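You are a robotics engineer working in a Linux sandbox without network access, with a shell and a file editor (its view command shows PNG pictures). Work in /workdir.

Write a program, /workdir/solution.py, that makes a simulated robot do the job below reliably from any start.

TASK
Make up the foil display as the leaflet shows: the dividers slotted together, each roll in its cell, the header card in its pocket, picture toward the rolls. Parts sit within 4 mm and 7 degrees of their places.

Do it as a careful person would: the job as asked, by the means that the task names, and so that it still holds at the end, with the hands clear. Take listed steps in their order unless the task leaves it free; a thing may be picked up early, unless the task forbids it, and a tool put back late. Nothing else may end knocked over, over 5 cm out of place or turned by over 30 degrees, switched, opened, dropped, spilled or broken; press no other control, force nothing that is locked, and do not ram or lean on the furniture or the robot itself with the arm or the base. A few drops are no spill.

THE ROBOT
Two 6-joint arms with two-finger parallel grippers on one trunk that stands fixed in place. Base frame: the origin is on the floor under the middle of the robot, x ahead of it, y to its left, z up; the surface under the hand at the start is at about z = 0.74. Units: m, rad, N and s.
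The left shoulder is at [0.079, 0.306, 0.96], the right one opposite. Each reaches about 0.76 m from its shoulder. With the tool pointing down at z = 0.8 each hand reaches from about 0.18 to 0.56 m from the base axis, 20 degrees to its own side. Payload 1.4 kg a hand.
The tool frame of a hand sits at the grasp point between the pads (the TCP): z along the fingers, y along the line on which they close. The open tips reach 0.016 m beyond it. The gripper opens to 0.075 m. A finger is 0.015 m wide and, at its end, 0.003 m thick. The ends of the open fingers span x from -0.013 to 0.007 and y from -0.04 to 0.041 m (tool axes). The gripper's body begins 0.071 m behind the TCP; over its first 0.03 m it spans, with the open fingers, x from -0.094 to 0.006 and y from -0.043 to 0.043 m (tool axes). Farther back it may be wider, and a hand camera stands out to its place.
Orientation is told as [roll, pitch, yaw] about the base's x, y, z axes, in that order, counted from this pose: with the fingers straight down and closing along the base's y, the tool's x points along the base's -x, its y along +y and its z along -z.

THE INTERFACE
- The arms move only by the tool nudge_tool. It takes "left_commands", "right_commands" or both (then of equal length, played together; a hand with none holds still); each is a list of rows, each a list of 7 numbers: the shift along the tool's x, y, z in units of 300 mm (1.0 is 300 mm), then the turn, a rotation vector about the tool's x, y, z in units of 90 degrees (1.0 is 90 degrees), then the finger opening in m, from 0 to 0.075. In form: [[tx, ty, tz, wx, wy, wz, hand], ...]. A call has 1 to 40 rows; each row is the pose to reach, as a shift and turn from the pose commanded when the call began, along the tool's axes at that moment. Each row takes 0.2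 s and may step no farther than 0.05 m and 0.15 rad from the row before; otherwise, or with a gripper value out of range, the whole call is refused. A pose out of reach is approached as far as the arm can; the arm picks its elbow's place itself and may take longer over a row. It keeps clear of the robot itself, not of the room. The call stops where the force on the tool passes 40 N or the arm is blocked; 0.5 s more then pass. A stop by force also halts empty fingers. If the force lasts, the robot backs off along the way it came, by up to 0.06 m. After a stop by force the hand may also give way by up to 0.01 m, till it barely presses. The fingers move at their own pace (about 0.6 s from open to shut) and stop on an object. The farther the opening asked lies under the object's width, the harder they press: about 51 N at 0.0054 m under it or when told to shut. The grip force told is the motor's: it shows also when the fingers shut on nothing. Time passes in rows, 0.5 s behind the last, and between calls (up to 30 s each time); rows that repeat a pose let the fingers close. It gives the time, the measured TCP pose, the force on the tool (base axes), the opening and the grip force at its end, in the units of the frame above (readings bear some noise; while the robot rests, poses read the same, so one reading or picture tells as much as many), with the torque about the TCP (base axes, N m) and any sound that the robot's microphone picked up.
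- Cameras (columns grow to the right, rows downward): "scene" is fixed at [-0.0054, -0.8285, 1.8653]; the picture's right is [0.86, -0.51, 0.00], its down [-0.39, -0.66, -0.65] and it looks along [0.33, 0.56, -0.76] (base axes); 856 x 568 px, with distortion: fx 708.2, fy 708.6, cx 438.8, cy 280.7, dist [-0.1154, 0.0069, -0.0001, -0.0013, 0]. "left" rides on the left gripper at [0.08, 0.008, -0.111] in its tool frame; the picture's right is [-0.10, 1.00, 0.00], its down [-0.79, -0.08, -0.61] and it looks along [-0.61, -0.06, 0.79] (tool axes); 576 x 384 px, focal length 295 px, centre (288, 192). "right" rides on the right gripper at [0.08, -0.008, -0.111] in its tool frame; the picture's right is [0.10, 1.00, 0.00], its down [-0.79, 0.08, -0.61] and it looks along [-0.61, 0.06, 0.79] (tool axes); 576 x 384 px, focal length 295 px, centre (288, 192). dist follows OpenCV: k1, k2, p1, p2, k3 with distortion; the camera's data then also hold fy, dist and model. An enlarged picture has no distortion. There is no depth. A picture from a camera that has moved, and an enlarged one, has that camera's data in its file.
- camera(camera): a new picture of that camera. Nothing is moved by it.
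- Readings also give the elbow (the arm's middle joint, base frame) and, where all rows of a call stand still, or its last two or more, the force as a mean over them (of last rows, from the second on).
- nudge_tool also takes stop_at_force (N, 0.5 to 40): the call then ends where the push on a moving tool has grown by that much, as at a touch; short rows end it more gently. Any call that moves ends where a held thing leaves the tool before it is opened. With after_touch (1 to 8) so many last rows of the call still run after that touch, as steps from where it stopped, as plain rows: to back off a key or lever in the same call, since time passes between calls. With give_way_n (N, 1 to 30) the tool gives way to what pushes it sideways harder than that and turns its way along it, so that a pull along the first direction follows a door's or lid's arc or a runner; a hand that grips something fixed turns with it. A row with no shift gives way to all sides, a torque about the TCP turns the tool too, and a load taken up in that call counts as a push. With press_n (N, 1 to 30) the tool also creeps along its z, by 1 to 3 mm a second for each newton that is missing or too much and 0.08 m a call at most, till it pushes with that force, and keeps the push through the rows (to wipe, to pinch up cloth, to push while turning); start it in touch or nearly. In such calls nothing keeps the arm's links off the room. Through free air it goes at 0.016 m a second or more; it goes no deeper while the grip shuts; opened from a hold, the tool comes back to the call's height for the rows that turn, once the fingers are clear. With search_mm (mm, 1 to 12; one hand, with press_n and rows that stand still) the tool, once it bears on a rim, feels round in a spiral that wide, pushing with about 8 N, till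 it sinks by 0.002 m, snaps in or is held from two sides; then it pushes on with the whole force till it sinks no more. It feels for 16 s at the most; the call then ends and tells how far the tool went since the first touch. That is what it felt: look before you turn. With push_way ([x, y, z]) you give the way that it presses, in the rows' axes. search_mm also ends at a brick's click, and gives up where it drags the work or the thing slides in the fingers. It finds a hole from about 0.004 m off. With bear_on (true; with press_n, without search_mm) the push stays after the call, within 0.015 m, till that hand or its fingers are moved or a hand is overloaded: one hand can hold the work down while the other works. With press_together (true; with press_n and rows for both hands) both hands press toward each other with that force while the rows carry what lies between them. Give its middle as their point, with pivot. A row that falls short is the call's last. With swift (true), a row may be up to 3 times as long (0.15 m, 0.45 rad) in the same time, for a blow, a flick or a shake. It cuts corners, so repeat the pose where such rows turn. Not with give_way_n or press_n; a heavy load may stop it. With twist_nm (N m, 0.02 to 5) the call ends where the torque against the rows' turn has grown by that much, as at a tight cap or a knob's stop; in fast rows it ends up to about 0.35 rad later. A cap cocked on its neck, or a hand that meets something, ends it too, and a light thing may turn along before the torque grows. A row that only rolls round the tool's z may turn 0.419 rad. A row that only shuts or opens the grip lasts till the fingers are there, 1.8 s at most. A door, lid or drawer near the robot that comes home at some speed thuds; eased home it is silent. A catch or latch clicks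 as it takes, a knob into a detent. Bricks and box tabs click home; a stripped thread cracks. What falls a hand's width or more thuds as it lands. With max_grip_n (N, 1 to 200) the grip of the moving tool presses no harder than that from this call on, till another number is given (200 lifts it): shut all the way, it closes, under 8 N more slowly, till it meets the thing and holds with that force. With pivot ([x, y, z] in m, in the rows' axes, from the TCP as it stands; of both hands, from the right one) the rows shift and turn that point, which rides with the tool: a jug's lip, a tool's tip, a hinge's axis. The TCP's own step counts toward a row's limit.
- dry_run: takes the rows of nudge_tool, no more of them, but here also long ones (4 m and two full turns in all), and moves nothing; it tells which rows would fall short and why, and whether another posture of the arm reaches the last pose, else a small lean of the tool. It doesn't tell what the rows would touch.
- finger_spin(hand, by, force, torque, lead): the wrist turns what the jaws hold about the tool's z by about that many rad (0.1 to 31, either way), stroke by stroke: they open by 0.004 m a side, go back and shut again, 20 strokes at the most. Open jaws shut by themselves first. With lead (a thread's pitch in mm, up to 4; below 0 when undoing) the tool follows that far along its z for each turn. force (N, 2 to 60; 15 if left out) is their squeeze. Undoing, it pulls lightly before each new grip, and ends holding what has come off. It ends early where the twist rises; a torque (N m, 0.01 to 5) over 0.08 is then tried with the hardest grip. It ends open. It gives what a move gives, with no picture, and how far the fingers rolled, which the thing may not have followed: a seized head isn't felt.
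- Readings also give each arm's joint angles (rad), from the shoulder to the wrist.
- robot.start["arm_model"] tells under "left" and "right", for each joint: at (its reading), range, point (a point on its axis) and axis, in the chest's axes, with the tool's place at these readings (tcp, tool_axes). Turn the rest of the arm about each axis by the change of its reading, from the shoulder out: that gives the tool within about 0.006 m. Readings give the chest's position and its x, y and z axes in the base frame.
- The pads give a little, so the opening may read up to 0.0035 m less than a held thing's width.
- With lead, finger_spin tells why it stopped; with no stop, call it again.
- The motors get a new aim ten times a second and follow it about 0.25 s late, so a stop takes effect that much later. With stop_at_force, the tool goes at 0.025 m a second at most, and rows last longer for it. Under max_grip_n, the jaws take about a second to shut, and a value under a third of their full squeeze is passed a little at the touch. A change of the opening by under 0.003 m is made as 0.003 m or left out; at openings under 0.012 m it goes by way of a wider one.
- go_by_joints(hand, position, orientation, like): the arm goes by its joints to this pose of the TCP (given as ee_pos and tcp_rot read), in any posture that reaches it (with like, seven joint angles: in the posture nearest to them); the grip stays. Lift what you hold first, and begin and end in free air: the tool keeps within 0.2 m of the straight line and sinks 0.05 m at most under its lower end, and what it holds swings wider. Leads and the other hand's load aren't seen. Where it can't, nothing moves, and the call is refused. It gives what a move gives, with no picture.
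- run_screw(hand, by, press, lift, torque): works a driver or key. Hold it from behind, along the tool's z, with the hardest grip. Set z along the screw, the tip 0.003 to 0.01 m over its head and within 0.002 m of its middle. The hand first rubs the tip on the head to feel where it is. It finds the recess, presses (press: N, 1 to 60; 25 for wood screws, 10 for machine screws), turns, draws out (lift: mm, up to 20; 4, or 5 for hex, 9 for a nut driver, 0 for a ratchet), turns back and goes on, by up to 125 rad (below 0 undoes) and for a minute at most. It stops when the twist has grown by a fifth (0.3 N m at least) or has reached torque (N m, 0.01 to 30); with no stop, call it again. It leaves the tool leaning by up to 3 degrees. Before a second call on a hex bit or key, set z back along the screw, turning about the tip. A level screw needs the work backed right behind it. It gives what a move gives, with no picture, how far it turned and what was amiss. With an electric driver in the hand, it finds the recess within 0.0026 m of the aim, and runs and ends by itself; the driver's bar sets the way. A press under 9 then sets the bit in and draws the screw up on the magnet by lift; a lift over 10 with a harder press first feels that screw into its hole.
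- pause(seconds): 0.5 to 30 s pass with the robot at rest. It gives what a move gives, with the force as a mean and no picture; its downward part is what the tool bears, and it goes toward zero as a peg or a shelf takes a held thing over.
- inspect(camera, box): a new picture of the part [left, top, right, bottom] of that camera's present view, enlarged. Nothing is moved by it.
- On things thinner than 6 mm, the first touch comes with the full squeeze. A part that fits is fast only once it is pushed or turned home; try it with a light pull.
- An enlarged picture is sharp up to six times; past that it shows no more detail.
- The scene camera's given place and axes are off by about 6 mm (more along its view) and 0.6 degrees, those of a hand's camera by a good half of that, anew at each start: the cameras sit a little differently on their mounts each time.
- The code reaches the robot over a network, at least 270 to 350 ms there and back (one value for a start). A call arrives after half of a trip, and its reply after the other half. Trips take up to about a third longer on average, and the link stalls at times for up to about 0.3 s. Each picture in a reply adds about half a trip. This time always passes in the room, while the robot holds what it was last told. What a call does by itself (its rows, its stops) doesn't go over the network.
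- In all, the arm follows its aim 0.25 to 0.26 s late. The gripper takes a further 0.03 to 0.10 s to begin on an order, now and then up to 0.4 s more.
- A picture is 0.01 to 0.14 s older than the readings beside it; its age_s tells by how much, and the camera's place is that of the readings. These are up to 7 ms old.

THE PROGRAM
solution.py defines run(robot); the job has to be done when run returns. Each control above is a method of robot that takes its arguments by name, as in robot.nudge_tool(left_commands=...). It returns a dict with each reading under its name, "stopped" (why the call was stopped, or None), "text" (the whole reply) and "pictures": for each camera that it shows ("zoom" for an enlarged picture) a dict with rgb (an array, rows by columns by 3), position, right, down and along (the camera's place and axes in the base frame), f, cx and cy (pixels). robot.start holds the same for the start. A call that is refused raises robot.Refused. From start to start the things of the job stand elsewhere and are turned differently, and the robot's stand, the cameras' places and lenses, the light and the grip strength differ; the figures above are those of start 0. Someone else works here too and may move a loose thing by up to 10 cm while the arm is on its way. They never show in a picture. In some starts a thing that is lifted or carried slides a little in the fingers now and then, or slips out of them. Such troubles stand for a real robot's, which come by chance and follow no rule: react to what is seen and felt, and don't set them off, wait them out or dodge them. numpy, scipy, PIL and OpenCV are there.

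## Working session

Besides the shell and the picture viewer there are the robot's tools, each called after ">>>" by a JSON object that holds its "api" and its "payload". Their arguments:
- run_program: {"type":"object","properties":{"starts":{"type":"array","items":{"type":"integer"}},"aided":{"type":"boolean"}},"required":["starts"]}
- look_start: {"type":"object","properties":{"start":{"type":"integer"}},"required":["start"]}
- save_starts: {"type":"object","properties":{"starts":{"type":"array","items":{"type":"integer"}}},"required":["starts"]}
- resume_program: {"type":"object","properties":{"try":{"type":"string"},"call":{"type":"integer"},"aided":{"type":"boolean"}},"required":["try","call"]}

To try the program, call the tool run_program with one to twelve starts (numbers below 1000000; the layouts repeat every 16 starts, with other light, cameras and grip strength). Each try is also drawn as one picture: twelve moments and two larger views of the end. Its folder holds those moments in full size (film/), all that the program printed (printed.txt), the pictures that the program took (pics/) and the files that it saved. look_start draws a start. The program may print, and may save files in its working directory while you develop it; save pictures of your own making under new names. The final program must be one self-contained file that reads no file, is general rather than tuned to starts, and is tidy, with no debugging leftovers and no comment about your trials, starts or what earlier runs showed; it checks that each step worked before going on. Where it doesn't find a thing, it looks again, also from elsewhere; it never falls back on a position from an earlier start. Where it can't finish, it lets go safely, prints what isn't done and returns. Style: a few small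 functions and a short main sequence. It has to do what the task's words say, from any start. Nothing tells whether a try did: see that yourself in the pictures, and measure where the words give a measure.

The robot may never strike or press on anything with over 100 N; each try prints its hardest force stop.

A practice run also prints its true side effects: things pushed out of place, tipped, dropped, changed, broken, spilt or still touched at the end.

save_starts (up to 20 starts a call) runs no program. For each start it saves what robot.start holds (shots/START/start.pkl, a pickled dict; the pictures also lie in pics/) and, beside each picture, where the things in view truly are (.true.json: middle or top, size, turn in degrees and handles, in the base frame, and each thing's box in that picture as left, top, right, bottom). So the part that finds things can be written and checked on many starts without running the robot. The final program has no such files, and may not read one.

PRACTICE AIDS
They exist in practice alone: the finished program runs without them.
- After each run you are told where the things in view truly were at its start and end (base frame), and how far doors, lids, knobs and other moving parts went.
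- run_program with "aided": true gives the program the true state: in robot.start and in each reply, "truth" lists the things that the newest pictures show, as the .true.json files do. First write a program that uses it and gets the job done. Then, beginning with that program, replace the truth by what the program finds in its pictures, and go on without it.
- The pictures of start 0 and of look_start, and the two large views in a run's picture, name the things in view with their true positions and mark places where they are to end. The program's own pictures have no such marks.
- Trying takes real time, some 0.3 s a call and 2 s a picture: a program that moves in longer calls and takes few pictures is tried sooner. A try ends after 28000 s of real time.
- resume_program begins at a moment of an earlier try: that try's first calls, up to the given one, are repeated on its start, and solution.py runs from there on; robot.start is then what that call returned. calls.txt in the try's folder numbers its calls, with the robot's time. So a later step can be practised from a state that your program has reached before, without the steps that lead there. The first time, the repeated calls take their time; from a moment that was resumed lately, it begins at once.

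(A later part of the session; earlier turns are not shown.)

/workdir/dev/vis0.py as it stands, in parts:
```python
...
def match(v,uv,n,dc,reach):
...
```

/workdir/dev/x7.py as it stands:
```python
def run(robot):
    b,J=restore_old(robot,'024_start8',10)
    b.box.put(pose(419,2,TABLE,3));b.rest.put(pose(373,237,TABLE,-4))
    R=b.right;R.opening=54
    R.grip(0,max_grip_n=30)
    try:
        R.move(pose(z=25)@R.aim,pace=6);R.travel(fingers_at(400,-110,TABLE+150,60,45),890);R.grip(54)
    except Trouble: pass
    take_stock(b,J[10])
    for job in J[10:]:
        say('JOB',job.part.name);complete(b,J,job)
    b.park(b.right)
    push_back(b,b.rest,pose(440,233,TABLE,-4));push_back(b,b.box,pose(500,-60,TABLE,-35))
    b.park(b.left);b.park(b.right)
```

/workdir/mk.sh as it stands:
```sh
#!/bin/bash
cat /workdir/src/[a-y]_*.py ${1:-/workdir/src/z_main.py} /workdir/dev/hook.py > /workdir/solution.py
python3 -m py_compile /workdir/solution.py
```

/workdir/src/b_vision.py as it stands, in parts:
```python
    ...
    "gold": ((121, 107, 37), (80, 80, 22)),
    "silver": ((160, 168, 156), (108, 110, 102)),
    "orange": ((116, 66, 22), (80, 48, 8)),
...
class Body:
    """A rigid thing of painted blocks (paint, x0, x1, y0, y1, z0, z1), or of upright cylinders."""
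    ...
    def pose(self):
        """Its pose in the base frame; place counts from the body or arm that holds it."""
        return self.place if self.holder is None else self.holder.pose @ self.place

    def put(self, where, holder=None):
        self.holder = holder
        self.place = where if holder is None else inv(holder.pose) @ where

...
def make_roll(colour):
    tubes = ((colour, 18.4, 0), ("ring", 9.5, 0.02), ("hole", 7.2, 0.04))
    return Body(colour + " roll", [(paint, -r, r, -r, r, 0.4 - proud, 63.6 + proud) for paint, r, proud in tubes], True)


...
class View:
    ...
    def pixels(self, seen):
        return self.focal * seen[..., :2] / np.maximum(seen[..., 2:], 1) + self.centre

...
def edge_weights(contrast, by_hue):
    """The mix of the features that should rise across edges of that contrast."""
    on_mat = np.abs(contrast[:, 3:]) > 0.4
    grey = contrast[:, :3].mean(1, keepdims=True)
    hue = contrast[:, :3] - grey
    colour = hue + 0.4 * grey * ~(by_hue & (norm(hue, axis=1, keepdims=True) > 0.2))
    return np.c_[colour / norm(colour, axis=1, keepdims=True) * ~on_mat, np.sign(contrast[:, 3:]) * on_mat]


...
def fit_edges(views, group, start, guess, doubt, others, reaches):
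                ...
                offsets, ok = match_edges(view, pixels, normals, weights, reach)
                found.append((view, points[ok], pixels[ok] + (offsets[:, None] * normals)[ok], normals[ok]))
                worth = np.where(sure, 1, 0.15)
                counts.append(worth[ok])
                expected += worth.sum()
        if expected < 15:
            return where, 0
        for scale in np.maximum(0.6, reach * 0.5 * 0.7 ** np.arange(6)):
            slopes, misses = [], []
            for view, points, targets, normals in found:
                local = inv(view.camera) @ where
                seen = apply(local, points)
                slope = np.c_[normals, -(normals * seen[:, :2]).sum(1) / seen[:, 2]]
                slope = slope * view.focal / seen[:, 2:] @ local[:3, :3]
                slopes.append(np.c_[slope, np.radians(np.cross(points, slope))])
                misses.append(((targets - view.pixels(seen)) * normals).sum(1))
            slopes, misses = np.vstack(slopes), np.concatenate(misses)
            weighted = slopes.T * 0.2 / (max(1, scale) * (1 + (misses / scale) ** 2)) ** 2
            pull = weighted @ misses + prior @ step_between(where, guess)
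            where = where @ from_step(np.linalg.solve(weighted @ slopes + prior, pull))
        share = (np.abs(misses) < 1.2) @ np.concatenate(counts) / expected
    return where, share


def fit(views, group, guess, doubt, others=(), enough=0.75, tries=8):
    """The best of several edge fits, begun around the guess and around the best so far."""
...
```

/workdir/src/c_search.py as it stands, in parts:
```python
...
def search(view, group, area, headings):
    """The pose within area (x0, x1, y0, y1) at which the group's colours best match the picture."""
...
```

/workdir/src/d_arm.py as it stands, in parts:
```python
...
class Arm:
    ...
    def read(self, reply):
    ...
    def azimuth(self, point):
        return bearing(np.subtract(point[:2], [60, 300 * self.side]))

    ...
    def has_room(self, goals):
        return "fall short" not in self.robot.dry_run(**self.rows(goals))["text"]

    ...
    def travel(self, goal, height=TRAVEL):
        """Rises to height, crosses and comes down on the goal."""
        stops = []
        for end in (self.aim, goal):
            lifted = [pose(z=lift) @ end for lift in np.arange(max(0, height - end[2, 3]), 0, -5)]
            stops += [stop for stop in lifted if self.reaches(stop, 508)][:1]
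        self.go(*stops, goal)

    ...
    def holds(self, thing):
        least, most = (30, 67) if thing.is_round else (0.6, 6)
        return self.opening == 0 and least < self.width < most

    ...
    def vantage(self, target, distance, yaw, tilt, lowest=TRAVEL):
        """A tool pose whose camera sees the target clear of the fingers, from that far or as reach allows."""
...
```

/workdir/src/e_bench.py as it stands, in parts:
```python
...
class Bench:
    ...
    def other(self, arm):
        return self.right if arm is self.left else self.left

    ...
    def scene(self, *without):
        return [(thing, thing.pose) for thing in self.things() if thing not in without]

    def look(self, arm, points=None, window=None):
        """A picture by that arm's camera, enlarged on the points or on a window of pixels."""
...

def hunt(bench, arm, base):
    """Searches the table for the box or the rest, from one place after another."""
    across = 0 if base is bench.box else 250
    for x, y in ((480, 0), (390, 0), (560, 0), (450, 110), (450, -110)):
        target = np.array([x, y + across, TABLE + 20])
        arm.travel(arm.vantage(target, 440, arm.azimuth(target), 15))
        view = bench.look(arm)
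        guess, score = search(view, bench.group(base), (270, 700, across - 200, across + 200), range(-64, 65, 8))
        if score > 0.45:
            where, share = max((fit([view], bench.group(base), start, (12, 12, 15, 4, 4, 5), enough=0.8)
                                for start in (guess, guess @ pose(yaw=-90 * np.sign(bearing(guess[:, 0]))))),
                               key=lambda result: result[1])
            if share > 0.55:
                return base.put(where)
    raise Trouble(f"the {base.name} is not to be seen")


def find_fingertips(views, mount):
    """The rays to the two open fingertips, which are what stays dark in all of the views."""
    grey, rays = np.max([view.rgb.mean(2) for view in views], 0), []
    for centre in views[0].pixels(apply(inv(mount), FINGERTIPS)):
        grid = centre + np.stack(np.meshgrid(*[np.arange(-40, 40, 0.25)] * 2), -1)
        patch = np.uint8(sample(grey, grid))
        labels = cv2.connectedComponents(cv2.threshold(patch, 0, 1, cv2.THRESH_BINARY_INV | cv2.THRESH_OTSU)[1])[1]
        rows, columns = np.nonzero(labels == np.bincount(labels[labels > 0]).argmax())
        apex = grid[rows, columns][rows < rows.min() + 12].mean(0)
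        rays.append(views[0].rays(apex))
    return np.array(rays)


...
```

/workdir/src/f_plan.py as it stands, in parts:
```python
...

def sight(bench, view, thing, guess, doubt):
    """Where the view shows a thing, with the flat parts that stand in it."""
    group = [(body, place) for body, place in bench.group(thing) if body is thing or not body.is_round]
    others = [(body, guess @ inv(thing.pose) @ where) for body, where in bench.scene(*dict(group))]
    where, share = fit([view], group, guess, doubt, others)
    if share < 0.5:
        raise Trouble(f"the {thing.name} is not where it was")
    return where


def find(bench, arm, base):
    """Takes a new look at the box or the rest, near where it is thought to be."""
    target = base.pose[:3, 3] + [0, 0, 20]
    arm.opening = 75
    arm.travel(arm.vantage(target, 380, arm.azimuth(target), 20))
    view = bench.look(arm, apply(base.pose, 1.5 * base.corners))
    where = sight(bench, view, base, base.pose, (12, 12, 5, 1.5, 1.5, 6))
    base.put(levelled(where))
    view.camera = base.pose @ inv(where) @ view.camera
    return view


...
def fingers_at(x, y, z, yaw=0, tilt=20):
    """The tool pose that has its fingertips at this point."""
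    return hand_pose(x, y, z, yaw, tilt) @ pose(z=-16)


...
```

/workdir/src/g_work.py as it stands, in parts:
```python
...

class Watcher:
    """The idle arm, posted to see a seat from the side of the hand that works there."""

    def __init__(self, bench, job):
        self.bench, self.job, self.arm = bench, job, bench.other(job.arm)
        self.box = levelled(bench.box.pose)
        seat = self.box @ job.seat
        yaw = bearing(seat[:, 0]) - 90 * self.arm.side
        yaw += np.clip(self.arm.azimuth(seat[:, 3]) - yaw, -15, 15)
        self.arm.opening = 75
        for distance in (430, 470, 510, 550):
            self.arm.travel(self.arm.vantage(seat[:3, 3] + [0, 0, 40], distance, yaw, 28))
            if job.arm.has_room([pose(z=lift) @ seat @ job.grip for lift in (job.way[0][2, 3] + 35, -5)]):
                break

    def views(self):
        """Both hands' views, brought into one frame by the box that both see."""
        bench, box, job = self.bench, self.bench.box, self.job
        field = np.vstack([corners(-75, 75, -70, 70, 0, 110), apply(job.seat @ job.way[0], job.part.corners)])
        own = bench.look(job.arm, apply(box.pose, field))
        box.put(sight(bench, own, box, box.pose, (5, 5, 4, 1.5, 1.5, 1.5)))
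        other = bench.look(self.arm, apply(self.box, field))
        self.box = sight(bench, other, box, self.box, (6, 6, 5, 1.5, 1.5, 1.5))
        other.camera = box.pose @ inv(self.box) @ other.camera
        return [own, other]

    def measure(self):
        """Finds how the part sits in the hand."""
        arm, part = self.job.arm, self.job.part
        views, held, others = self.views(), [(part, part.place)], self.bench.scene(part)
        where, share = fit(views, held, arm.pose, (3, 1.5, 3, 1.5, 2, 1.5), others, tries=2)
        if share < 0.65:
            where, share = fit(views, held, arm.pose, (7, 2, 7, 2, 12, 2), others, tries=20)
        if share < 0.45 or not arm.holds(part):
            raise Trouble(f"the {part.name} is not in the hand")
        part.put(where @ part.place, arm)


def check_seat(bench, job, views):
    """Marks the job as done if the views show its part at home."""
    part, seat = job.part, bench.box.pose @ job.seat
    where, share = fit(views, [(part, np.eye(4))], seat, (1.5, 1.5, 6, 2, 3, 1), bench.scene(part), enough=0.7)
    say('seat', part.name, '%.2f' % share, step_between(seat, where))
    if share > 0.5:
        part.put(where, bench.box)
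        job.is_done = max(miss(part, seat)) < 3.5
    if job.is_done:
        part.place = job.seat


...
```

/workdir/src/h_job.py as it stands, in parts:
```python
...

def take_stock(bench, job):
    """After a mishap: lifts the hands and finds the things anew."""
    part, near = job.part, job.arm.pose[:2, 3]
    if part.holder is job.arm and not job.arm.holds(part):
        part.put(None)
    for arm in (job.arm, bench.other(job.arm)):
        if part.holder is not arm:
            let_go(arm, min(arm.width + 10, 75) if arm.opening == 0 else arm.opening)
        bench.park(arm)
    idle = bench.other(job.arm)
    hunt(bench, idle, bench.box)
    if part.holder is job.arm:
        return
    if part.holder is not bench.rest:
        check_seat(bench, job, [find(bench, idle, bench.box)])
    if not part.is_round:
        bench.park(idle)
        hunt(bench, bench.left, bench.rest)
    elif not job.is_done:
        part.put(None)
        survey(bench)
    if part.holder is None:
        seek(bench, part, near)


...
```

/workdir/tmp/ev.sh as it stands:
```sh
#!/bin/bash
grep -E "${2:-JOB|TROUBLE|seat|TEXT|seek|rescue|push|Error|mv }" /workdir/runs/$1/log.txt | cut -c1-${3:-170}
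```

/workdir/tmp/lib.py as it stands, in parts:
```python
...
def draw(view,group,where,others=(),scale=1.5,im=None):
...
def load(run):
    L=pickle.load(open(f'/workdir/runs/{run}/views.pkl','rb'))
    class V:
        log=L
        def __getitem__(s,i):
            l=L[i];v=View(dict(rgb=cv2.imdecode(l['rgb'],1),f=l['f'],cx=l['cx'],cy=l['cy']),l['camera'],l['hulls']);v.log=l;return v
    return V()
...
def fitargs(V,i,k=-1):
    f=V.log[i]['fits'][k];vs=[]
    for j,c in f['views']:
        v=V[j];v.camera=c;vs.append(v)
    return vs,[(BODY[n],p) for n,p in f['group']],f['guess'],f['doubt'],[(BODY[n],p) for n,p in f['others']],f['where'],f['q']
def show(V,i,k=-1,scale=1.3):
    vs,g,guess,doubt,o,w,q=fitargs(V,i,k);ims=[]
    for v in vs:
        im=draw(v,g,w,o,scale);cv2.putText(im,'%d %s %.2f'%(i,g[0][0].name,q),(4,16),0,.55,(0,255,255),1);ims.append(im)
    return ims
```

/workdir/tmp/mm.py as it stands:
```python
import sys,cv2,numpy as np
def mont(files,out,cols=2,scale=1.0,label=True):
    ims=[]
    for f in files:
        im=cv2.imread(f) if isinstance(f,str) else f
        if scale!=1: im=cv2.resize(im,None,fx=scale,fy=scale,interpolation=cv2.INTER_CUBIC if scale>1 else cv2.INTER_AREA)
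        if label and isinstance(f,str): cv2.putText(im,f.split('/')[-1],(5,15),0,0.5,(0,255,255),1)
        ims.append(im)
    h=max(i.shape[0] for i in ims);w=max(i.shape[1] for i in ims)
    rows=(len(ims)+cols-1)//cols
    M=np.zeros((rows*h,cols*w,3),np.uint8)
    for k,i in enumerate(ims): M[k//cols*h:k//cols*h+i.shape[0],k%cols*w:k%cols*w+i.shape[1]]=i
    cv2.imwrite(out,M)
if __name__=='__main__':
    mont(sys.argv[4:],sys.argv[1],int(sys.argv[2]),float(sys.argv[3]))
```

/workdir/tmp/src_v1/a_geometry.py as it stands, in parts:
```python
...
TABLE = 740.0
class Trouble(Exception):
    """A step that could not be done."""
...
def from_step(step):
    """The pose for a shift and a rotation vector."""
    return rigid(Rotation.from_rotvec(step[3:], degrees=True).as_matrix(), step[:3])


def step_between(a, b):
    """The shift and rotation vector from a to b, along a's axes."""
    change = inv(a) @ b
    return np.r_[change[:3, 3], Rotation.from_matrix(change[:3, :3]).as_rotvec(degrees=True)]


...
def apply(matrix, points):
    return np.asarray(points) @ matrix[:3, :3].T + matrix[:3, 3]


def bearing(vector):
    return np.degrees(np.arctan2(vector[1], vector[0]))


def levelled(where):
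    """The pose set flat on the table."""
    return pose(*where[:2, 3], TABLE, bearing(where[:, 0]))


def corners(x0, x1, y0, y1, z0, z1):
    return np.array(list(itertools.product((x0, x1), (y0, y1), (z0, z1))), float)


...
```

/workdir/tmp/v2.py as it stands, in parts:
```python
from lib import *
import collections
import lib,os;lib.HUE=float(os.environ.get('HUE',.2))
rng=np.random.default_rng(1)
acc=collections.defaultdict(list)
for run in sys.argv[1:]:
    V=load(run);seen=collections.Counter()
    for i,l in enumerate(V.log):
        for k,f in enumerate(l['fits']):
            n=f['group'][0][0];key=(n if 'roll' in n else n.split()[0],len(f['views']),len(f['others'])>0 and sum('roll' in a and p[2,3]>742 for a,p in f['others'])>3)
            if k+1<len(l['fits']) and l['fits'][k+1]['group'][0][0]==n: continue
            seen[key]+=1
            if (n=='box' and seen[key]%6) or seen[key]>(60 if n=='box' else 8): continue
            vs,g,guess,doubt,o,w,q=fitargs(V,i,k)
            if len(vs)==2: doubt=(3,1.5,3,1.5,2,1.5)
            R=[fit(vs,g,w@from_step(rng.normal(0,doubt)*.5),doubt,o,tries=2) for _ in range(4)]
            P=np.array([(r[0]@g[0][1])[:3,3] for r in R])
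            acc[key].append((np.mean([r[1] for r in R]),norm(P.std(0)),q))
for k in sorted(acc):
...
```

View /workdir/tmp/a.png

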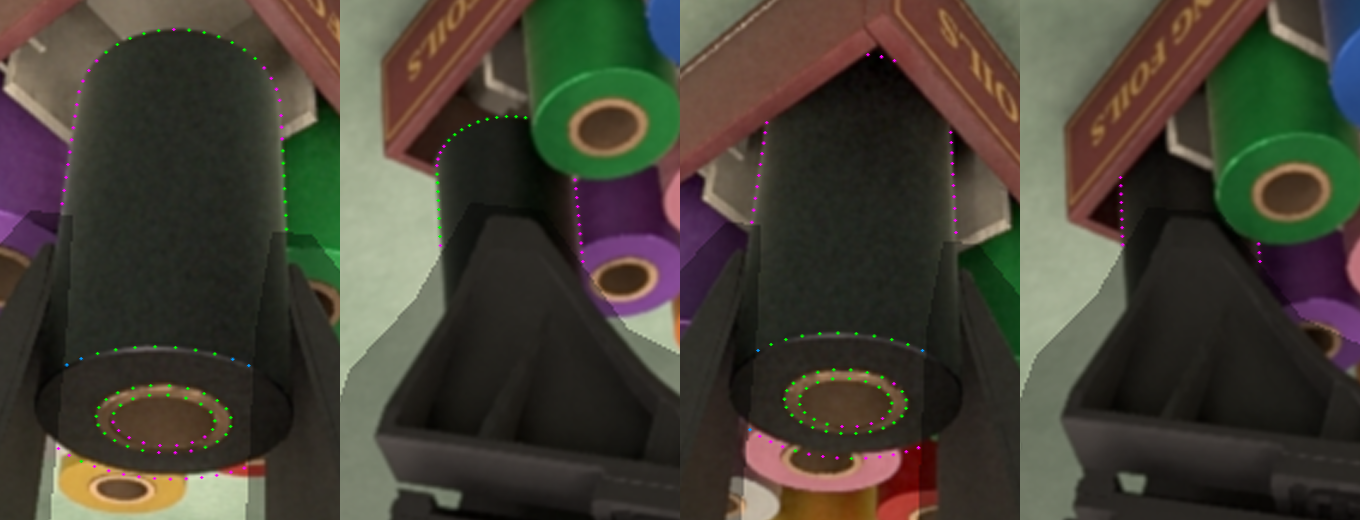

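```bash
cd /workdir && python3 - <<'EOF'
def sub(f,a,b):
    s=open(f).read(); assert a in s,(f,a); open(f,'w').write(s.replace(a,b,1))
f='src/b_vision.py'
sub(f,'''    tubes = ((colour, 18.4, 0), ("ring", 9.5, 0.02), ("hole", 7.2, 0.04))
    return Body(colour + " roll", [(paint, -r, r, -r, r, 0.4 - proud, 63.6 + proud) for paint, r, proud in tubes], True)''',
'''    tubes = ((colour, 18.4, 1.2), (colour, 17.2, 0.04), ("ring", 9.5, 0.02), ("hole", 7.2, 0))
    return Body(colour + " roll", [(paint, -r, r, -r, r, inset, 64 - inset) for paint, r, inset in tubes], True)''')
sub(f,'''            slopes, misses = [], []
''','''            slopes, misses, leeway = [], [], []
''')
sub(f,'''            slopes, misses = np.vstack''','''                leeway.append(np.maximum(1.2, 0.7 * view.focal / seen[:, 2]))
            slopes, misses = np.vstack''')
sub(f,"(np.abs(misses) < 1.2) @","(np.abs(misses) < np.concatenate(leeway)) @")
sub(f,'''    colour = hue + 0.4 * grey * ~(by_hue & (norm(hue, axis=1, keepdims=True) > 0.2))
    return np.c_[colour / norm(colour, axis=1, keepdims=True) * ~on_mat, np.sign(contrast[:, 3:]) * on_mat]''',
'''    is_vivid = norm(hue, axis=1, keepdims=True) > 0.25
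    colour = hue + 0.4 * grey * ~(is_vivid & (by_hue | on_mat))
    colour *= (is_vivid | ~on_mat) / norm(colour, axis=1, keepdims=True)
    return np.c_[colour, np.sign(contrast[:, 3:]) * on_mat]''')
f='src/e_bench.py'
s=open(f).read();a=s.index('def hunt');b=s.index('def find_fingertips')
s=s[:a]+'''def match(bench, view, base, guess, doubt, **options):
    """Fits a thing, with the flat parts that stand in it, to a view; rolls have too much play to count."""
    group = [(body, place) for body, place in bench.group(base) if body is base or not body.is_round]
    others = [] if base.place is None else bench.scene(*dict(group))
    return fit([view], group, guess, doubt, [(body, guess @ inv(base.pose) @ at) for body, at in others], **options)


def sight(bench, view, thing, guess, doubt):
    """Where the view shows a thing that should be near the guess."""
    where, share = match(bench, view, thing, guess, doubt)
    if share < 0.5:
        raise Trouble(f"the {thing.name} is not where it was")
    return where


def hunt(bench, arm, base):
    """Searches the table for the box or the rest, from one place after another."""
    across = 0 if base is bench.box else 250
    places = [(x, y + across) for x, y in ((480, 0), (390, 0), (560, 0), (450, 110), (450, -110))]
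    arm.opening = 75
    for x, y in places if base.place is None else [base.pose[:2, 3]] + places:
        target = np.array([x, y, TABLE + 20])
        arm.travel(arm.vantage(target, 440, arm.azimuth(target), 15))
        view = bench.look(arm)
        guess, score = search(view, bench.group(base), (270, 700, across - 200, across + 200), range(-64, 65, 8))
        if score > 0.45:
            where, share = max((match(bench, view, base, start, (12, 12, 15, 4, 4, 5), enough=0.8)
                                for start in (guess, guess @ pose(yaw=-90 * np.sign(bearing(guess[:, 0]))))),
                               key=lambda result: result[1])
            if share > 0.55:
                return base.put(where)
    raise Trouble(f"the {base.name} is not to be seen")


'''+s[b:]
open(f,'w').write(s)
f='src/f_plan.py'
s=open(f).read();a=s.index('def sight');b=s.index('def find(')
open(f,'w').write(s[:a]+s[b:])
f='src/g_work.py'
s=open(f).read();a=s.index('class Watcher');b=s.index('def check_seat')
s=s[:a]+'''class Watcher:
    """The idle arm, posted to see a seat from the side of the hand that works there.

    The hand that holds the tall card cannot see the box, so the card is watched from two posts.
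    """

    def __init__(self, bench, job):
        self.bench, self.job, self.arm = bench, job, bench.other(job.arm)
        self.box = levelled(bench.box.pose)
        seat = self.box @ job.seat
        yaw = bearing(seat[:, 0]) - 90 * self.arm.side
        yaw += np.clip(self.arm.azimuth(seat[:, 3]) - yaw, -15, 15)
        self.posts = [self.take_post(seat, yaw + turn) for turn in ((55, 0) if job.part is bench.card else (0,))]

    def take_post(self, seat, yaw):
        self.arm.opening = 75
        for distance in (430, 470, 510, 550):
            post = self.arm.vantage(seat[:3, 3] + [0, 0, 40], distance, yaw, 28)
            self.arm.travel(post)
            if self.job.arm.has_room([pose(z=z) @ seat @ self.job.grip for z in (self.job.way[0][2, 3] + 35, -5)]):
                break
        return post

    def views(self):
        """Two views, brought into one frame by the box that both show."""
        bench, box, job, views = self.bench, self.bench.box, self.job, []
        field = np.vstack([corners(-75, 75, -70, 70, 0, 110), apply(job.seat @ job.way[0], job.part.corners)])
        if len(self.posts) == 1:
            views.append(bench.look(job.arm, apply(box.pose, field)))
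            box.put(sight(bench, views[0], box, box.pose, (5, 5, 4, 1.5, 1.5, 1.5)))
        self.posts.reverse()
        for post in self.posts:
            if post is not self.posts[0]:
                self.arm.travel(post)
            views.append(bench.look(self.arm, apply(self.box, field)))
            self.box = sight(bench, views[-1], box, self.box, (6, 6, 5, 1.5, 1.5, 1.5))
            views[-1].camera = box.pose @ inv(self.box) @ views[-1].camera
        return views

    def measure(self):
        """Finds how the part sits in the hand."""
        arm, part = self.job.arm, self.job.part
        if not arm.holds(part):
            raise Trouble(f"the {part.name} is not in the hand")
        views, held, others = self.views(), [(part, part.place)], self.bench.scene(part)
        where, share = fit(views, held, arm.pose, (3, 1.5, 3, 1.5, 2, 1.5), others, tries=2)
        if share < 0.65:
            wider, better = fit(views, held, arm.pose, (7, 2, 7, 2, 12, 2), others, tries=20)
            if better > share + 0.05:
                where, share = wider, better
        if share > 0.35:
            part.put(where @ part.place, arm)


'''+s[b:]
open(f,'w').write(s)
EOF
./mk.sh dev/x7.py; cd tmp; python3 v2.py 024_start8 016_start3 030_start8
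```

```text
('black roll', 1, np.True_) 1 q 0.94 min 0.94 spread 0.58 max 0.58
('black roll', 2, np.True_) 8 q 0.75 min 0.65 spread 0.41 max 1.34
('blue roll', 1, np.True_) 4 q 0.73 min 0.15 spread 1.58 max 3.86
('blue roll', 2, np.True_) 8 q 0.86 min 0.83 spread 0.35 max 0.52
('box', 1, False) 21 q 0.86 min 0.38 spread 0.20 max 2.35
('box', 1, np.True_) 17 q 0.88 min 0.64 spread 0.34 max 2.84
('divider', 2, np.False_) 16 q 0.84 min 0.76 spread 0.36 max 1.26
('gold roll', 1, np.False_) 2 q 0.92 min 0.88 spread 0.82 max 1.07
('gold roll', 2, np.False_) 12 q 0.83 min 0.73 spread 0.17 max 0.46
('green roll', 1, np.True_) 1 q 0.91 min 0.91 spread 1.35 max 1.35
('green roll', 2, np.True_) 5 q 0.87 min 0.82 spread 0.27 max 0.52
('header', 2, np.True_) 2 q 0.93 min 0.93 spread 0.04 max 0.05
('orange roll', 1, np.False_) 1 q 0.95 min 0.95 spread 1.04 max 1.04
('orange roll', 2, np.False_) 4 q 0.81 min 0.73 spread 0.55 max 1.13
('pink roll', 1, np.True_) 1 q 0.89 min 0.89 spread 0.20 max 0.20
('pink roll', 2, np.True_) 8 q 0.71 min 0.55 spread 0.63 max 2.19
('purple roll', 1, np.True_) 1 q 0.93 min 0.93 spread 0.87 max 0.87
('purple roll', 2, np.True_) 5 q 0.90 min 0.85 spread 0.27 max 0.57
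('red roll', 1, np.False_) 1 q 0.93 min 0.93 spread 1.29 max 1.29
('red roll', 2, np.False_) 7 q 0.79 min 0.75 spread 0.35 max 0.73
('rest', 1, False) 15 q 0.54 min 0.08 spread 3.14 max 10.19
('rest', 1, np.True_) 1 q 0.79 min 0.79 spread 1.24 max 1.24
('silver roll', 1, np.False_) 2 q 0.67 min 0.49 spread 3.59 max 4.23
('silver roll', 2, np.False_) 12 q 0.68 min 0.25 spread 0.31 max 1.76
```

```bash
cd /workdir/tmp && cat > v4.py <<'EOF'
from lib import *
ims=[];rng=np.random.default_rng(0)
for a in sys.argv[1:]:
    run,i=a.split(':');V=load(run)
    vs,g,guess,doubt,o,w,q=fitargs(V,int(i),-1)
    R=[fit(vs,g,w@from_step(rng.normal(0,doubt)*.5),doubt,o) for _ in range(6)]
    print(a,[(round(r[1],2),step_between(w,r[0])[:3].round(0).tolist()) for r in R])
    w=min(R,key=lambda r:r[1])[0];v=vs[0]
    im=draw(v,g,w,o,2.4);c=np.int32(v.pixels(apply(inv(v.camera)@w@g[0][1],g[0][0].corners)).mean(0)*2.4)
    x,y=np.clip(c-[170,200],0,None);ims.append(np.ascontiguousarray(im[y:y+400,x:x+340]))
mont(ims,'a.png',4)
EOF
python3 v4.py 024_start8:94 016_start3:72 024_start8:112; grep "fit rest" ../runs/024_start8/log.txt ../runs/016_start3/log.txt | cut -d: -f2 | cut -c1-80
```

```text
024_start8:94 [(np.float64(0.62), [2.0, -0.0, -0.0]), (np.float64(0.63), [3.0, -1.0, -2.0]), (np.float64(0.65), [2.0, -0.0, -1.0]), (np.float64(0.61), [2.0, 1.0, -1.0]), (np.float64(0.62), [3.0, -0.0, -2.0]), (np.float64(0.66), [0.0, 0.0, -0.0])]
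016_start3:72 [(np.float64(0.89), [-0.0, 0.0, 0.0]), (np.float64(0.81), [0.0, -0.0, -0.0]), (np.float64(0.88), [1.0, -1.0, -1.0]), (np.float64(0.88), [0.0, 0.0, 0.0]), (np.float64(0.89), [0.0, -0.0, -0.0]), (np.float64(0.88), [0.0, -1.0, -0.0])]
024_start8:112 [(np.float64(0.91), [0.0, -1.0, 1.0]), (np.float64(0.98), [-0.0, -0.0, 1.0]), (np.float64(0.92), [-1.0, 0.0, 1.0]), (np.float64(0.98), [-1.0, -0.0, 1.0]), (np.float64(0.93), [-0.0, -1.0, 0.0]), (np.float64(0.92), [-0.0, -1.0, 1.0])]
[36] fit rest [16] q 0.34 moved [ 0.1  1.6 -2.2  0.4  0.5  0.7] 0.5s
[36] fit rest [16] q 0.13 moved [ 8.3 -3.8  8.5  0.5 -3.5  0.9] 0.6s
[38] fit rest [17] q 0.88 moved [ 3.3 -1.4 -2.2  0.5  0.5  0.8] 0.1s
[38] fit rest [17] q 0.10 moved [  4.8 -12.8  11.5   1.8  -0.9   1. ] 0.8s
[64] fit rest [24] q 0.85 moved [-4.7 -4.6  2.  -0.  -0.3 -0.1] 0.1s
[99] fit rest [36] q 0.37 moved [-6.   7.3  8.2  0.2  2.   1.1] 0.5s
[99] fit rest [36] q 0.14 moved [ 8.4 -2.9  7.9  0.7 -3.6  0.6] 0.6s
[101] fit rest [37] q 0.86 moved [ 3.7 -1.6 -2.3  0.5  0.5  0.8] 0.1s
[101] fit rest [37] q 0.10 moved [  4.6 -14.2  10.2   1.5  -1.3   1.1] 0.8s
[104] fit rest [38] q 0.83 moved [-4.6 -3.7  1.9 -0.1 -0.2 -0.2] 0.2s
[142] fit rest [52] q 0.94 moved [ 0.1 -0.6 -3.   0.5  0.4  0.8] 0.0s
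[142] fit rest [52] q 0.13 moved [ 5.8 -6.8  5.6 -0.1 -2.7  1.9] 0.3s
[145] fit rest [53] q 0.86 moved [-4.7 -4.7  1.9 -0.  -0.3 -0.2] 0.2s
[180] fit rest [65] q 0.96 moved [-0.1  2.8 -3.1  0.4  0.4 -2.2] 0.0s
[180] fit rest [65] q 0.96 moved [-0.1  2.8 -3.1  0.4  0.4 -2.2] 0.0s
[183] fit rest [66] q 0.89 moved [-4.  -3.7  1.6  0.2 -0.3 -0.3] 0.5s
[36] fit rest [16] q 0.83 moved [ 0.9 -1.6 -1.6  0.5 -0.1  0.5] 0.1s
[36] fit rest [16] q 0.08 moved [-10.8 -18.1 -14.5   1.2   0.1   3. ] 0.8s
[55] fit rest [24] q 0.77 moved [-4.1 -3.   1.6  0.  -0.1 -0.2] 0.2s
[65] fit rest [25] q 0.85 moved [ 7.4 -1.3 -0.2  0.9 -0.4 -0.6] 0.3s
[82] fit rest [28] q 0.71 moved [-3.5 -1.4  1.2  0.7 -0.1 -0.1] 1.2s
[109] fit rest [38] q 0.77 moved [-0.7 -1.5 -1.2 -0.1 -0.  -0.3] 0.2s
[133] fit rest [46] q 0.79 moved [-0.  -0.7 -0.8  0.   0.  -0.2] 0.2s
[157] fit rest [54] q 0.67 moved [-0.6 -0.  -0.2 -0.2  0.2  0.3] 1.1s
```

View /workdir/tmp/a.png

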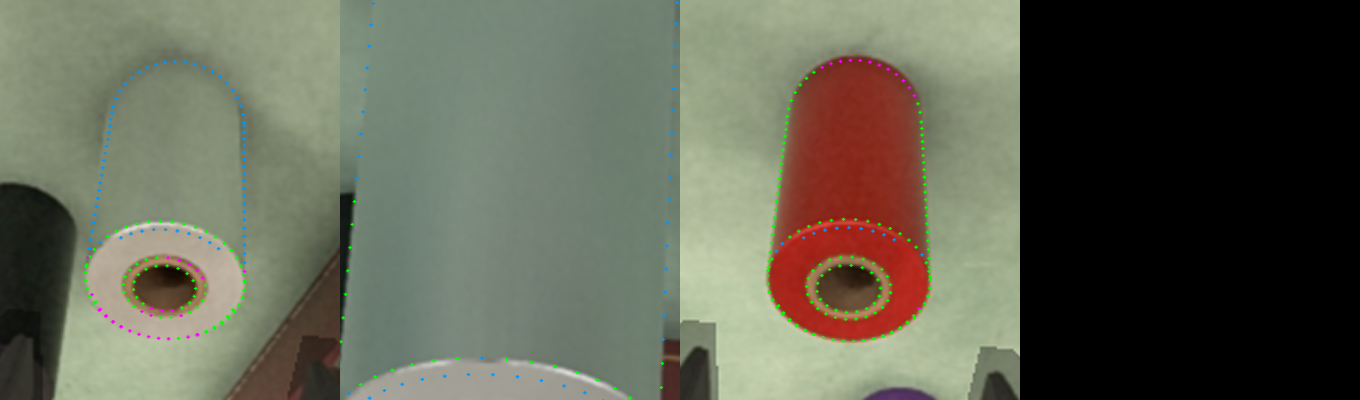

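```bash
cd /workdir && python3 - <<'EOF'
def sub(f,a,b):
    s=open(f).read(); assert a in s,(f,a); open(f,'w').write(s.replace(a,b,1))
sub('src/b_vision.py','(160, 168, 156)','(163, 166, 156)')
f='src/h_job.py'
sub(f,'def take_stock(bench, job):','def take_stock(bench, job, is_thorough):')
sub(f,'    if part.holder is None:\n','    if part.place is None or part.holder is None and is_thorough:\n')
sub(f,'take_stock(bench, job)\n','take_stock(bench, job, attempt % 2 == 0)\n')
sub('dev/x7.py','take_stock(b,J[10])','take_stock(b,J[10],False)')
sub('dev/x7.py','fingers_at(400,-110,TABLE+150,60,45)','fingers_at(385,-15,TABLE+135,50,20)')
EOF
./mk.sh dev/x7.py
```

```text
(no output)
```

>>> {"api": "resume_program", "payload": {"try": "024_start8", "call": 408, "aided": true}}

```text
start 8: the program ran to its end; ended at 1655 s after 399 calls; force stops 0; side effects: none; picture: runs/031_start8/film.png
truly, at the start (base frame, m): display box middle [0.451, -0.009, 0.762], turned -104.0 degrees; slotted divider middle [0.281, 0.243, 0.766], turned -93.0 degrees; slotted divider middle [0.326, 0.24, 0.766], turned -93.0 degrees; slotted divider middle [0.371, 0.238, 0.766], turned -93.0 degrees; slotted divider middle [0.416, 0.235, 0.766], turned -93.0 degrees; header card middle [0.458, 0.232, 0.821], turned -93.0 degrees; gold foil roll middle [0.461, -0.341, 0.772], turned -80.0 degrees; silver foil roll middle [0.371, -0.135, 0.772], turned -93.0 degrees; orange foil roll middle [0.541, -0.222, 0.772], turned -111.0 degrees; red foil roll middle [0.34, -0.306, 0.772], turned -107.0 degrees; pink foil roll middle [0.548, -0.145, 0.772], turned -95.0 degrees; purple foil roll middle [0.473, -0.278, 0.772], turned -90.0 degrees; blue foil roll middle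 [0.296, -0.196, 0.772], turned -102.0 degrees; green foil roll middle [0.539, -0.323, 0.772], turned -118.0 degrees; black foil roll middle [0.426, -0.164, 0.772], turned -85.0 degrees; slotted rest middle [0.371, 0.238, 0.749], turned -93.0 degrees
truly, at the end (base frame, m): display box middle [0.419, 0.002, 0.762], turned -87.0 degrees; slotted divider middle [0.437, 0.002, 0.764], turned -87.0 degrees; slotted divider middle [0.393, 0.001, 0.764], turned -86.0 degrees; slotted divider middle [0.416, -0.02, 0.764], turned 1.0 degrees; slotted divider middle [0.414, 0.023, 0.764], turned 0.0 degrees; header card middle [0.463, 0.232, 0.821], turned -94.0 degrees; gold foil roll middle [0.455, 0.046, 0.776], turned -68.0 degrees; silver foil roll middle [0.457, 0.003, 0.776], turned -65.0 degrees; orange foil roll middle [0.459, -0.041, 0.776], turned -73.0 degrees; red foil roll middle [0.41, 0.044, 0.776], turned -57.0 degrees; pink foil roll middle [0.414, 0.0, 0.776], turned -65.0 degrees; purple foil roll middle [0.415, -0.043, 0.776], turned -43.0 degrees; blue foil roll middle [0.254, -0.066, 0.758], turned -49.0 degrees; green foil roll middle [0.539, -0.323, 0.772], turned -118.0 degrees; black foil roll middle [0.426, -0.164, 0.772], turned -85.0 degrees; slotted rest middle [0.373, 0.237, 0.749], turned -94.0 degrees
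Trying again: the blue roll is not to be seen.
Trying again: the blue roll is not to be seen.
Trying again: the blue roll is not to be seen.
Trying again: the blue roll is not to be seen.
Trying again: the blue roll is not to be seen.
Trying again: the blue roll is not to be seen.
Trying again: the blue roll is not to be seen.
Trying again: the blue roll is not to be seen.
Traceback (most recent call last):
  File "solution.py", line 1374, in run
    try: _run(_Robot(robot))
         ~~~~^^^^^^^^^^^^^^^
  File "solution.py", line 1323, in run
    say('JOB',job.part.name);complete(b,J,job)
                             ~~~~~~~~^^^^^^^^^
  File "solution.py", line 1312, in complete
    raise Trouble(f"the {job.part.name} could not be put in")
<run_path>.Trouble: the blue roll could not be put in
```

```bash
cd /workdir && r=$(ls runs | tail -1); tmp/ev.sh $r | head -40; sed -n '/JOB header/,$p' runs/$r/log.txt | grep -v "fit box.*q 0.[789]" | cut -c1-140 | head -50
```

```text
[14] seat blue roll 0.17 [-0.  -0.  -0.5  0.  -0.4  0. ]
[35] seek blue roll [260.6 -50.9 765. ] 0.46 [248.9 -59.1 759. ] [ 6.5  7.5 -1.2] [('blue foil', array([254., -66., 758.]), -49.0, 89)]
[55] JOB blue roll
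[55] TROUBLE the blue roll is not to be seen
[57] TEXT None ['right hand out of reach, approached as far as the arm can: row 5 (row 5: joint 4 at its end (1 is at the shoulder); short by 0.009 m and 0.0 rad)']
[65] seat blue roll 0.13 [-0.   0.  -0.4 -0.1  0.3 -0. ]
[86] seek blue roll [242.7 -71.6 765. ] 0.29 [254.6 -56.7 762.2] [ 4.   8.2 -4.1] [('blue foil', array([254., -66., 758.]), -49.0, 89)]
[103] TROUBLE the blue roll is not to be seen
[108] TEXT None ['left hand out of reach, approached as far as the arm can: row 5 (row 5: joint 4 at its end (1 is at the shoulder); short by 0.008 m and 0.0 rad)']
[108]   mv l 6 to [ 405.   269.6 1076.5] miss [12.6 -3.2 -7.1] dj [ 0.2 -1.3  3.7 -5.6 -0.3 -0.8] span 488 F [-0.2  0.3 -0.8] w 74.5 j [ 6.9 23.3 51.6 90.8 88.9 -1.8]
[109]   mv l 10 to [270. 320. 990.] miss [-16.9  -1.2   6. ] dj [ 0.2 -0.7 -1.1  4.8  0.8  1.2] span 323 F [ 1.1 -1.4  0.5] w 74.5 j [ -3.6 -17.8 115.9  62.8  87.3  -8.2]
[114] seat blue roll 0.13 [ 0.1  0.1 -1.  -0.2  0.1  0. ]
[135] seek blue roll [243.  -73.2 765. ] 0.27 [255.  -54.8 761.5] [-4.7 -8.   3.7] [('blue foil', array([254., -66., 758.]), -49.0, 89)]
[152] TROUBLE the blue roll is not to be seen
[157] TEXT None ['left hand out of reach, approached as far as the arm can: row 5 (row 5: joint 4 at its end (1 is at the shoulder); short by 0.008 m and 0.0 rad)']
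[157]   mv l 6 to [ 405.   269.6 1076.5] miss [10.8 -2.6 -5.8] dj [ 0.2 -1.7  4.  -5.5 -0.3 -0.9] span 488 F [-3.6  1.2 -3.1] w 74.5 j [ 6.9 23.3 51.6 90.8 88.9 -1.8]
[158]   mv l 10 to [270. 320. 990.] miss [-14.7  -0.5   4.9] dj [ 0.2 -0.2 -1.1  4.4  1.   1. ] span 323 F [2.2 0.3 0.9] w 74.5 j [ -3.6 -17.8 115.9  62.8  87.3  -8.2]
[163] seat blue roll 0.14 [ 0.1  0.1 -1.2  0.   0.1 -0. ]
[184] seek blue roll [243.4 -73.6 765. ] 0.29 [253.1 -55.3 760. ] [ 4.9  8.1 -3.4] [('blue foil', array([254., -66., 758.]), -49.0, 89)]
[201] TROUBLE the blue roll is not to be seen
[206] TEXT None ['left hand out of reach, approached as far as the arm can: row 5 (row 5: joint 4 at its end (1 is at the shoulder); short by 0.007 m and 0.0 rad)']
[206]   mv l 6 to [ 405.   269.6 1076.5] miss [10.6 -2.9 -4. ] dj [ 0.2 -1.9  3.9 -5.5 -0.2 -0.8] span 488 F [-3.  -0.8 -3.7] w 74.5 j [ 6.9 23.3 51.6 90.8 88.9 -1.8]
[207]   mv l 10 to [270. 320. 990.] miss [-17.6  -2.1   6.1] dj [ 0.6 -0.8 -1.   5.   1.1  1.4] span 323 F [ 1.5 -0.6  1.6] w 74.5 j [ -3.6 -17.8 115.9  62.8  87.3  -8.2]
[212] seat blue roll 0.15 [-0.1  0.  -0.6 -0.1 -0.3  0. ]
[233] seek blue roll [242.1 -75.1 765. ] 0.28 [254.4 -56.9 762.4] [ 4.   8.1 -4.3] [('blue foil', array([254., -66., 758.]), -49.0, 89)]
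[250] TROUBLE the blue roll is not to be seen
[255] TEXT None ['left hand out of reach, approached as far as the arm can: row 5 (row 5: joint 4 at its end (1 is at the shoulder); short by 0.007 m and 0.0 rad)']
[255]   mv l 6 to [ 405.   269.6 1076.5] miss [11.5 -1.5 -4.9] dj [-0.1 -1.7  3.8 -5.5 -0.3 -1.1] span 488 F [-2.8  0.4 -2.8] w 74.5 j [ 6.9 23.3 51.6 90.8 88.9 -1.8]
[256]   mv l 10 to [270. 320. 990.] miss [-16.1  -1.3   6. ] dj [ 0.2 -0.7 -1.1  4.6  0.8  1.1] span 323 F [1.1 0.1 0.5] w 74.5 j [ -3.6 -17.8 115.9  62.8  87.3  -8.2]
[261] seat blue roll 0.13 [ 0.   0.1 -1.2 -0.1  0.2 -0. ]
[282] seek blue roll [241.5 -75.7 765. ] 0.28 [253.1 -56.1 761.4] [ 4.9  8.  -3.5] [('blue foil', array([254., -66., 758.]), -49.0, 89)]
[299] TROUBLE the blue roll is not to be seen
[304] TEXT None ['left hand out of reach, approached as far as the arm can: row 5 (row 5: joint 4 at its end (1 is at the shoulder); short by 0.007 m and 0.0 rad)']
[304]   mv l 6 to [ 405.   269.6 1076.5] miss [11.2 -2.4 -5.6] dj [ 0.1 -1.6  3.8 -5.4 -0.2 -0.8] span 488 F [-2.8  0.5 -2.6] w 74.5 j [ 6.9 23.3 51.6 90.8 88.9 -1.8]
[305]   mv l 10 to [270. 320. 990.] miss [-17.2  -0.8   4.8] dj [ 0.2 -0.8 -0.7  4.6  1.   0.9] span 323 F [ 1.6  0.4 -0.4] w 74.5 j [ -3.6 -17.8 115.9  62.8  87.3  -8.2]
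[310] seat blue roll 0.15 [ 0.   0.  -0.5 -0.2 -0.1  0. ]
[331] seek blue roll [241.8 -71.5 765. ] 0.28 [254.3 -57.2 763. ] [ 4.1  8.1 -4.2] [('blue foil', array([254., -66., 758.]), -49.0, 89)]
[348] TROUBLE the blue roll is not to be seen
[353] TEXT None ['left hand out of reach, approached as far as the arm can: row 5 (row 5: joint 4 at its end (1 is at the shoulder); short by 0.008 m and 0.0 rad)']
[353]   mv l 6 to [ 405.   269.6 1076.5] miss [11.9 -2.3 -4.8] dj [ 0.  -1.7  3.8 -5.6 -0.3 -0.8] span 488 F [-2.6 -0.6 -3.3] w 74.5 j [ 6.9 23.3 51.6 90.8 88.9 -1.8]
```

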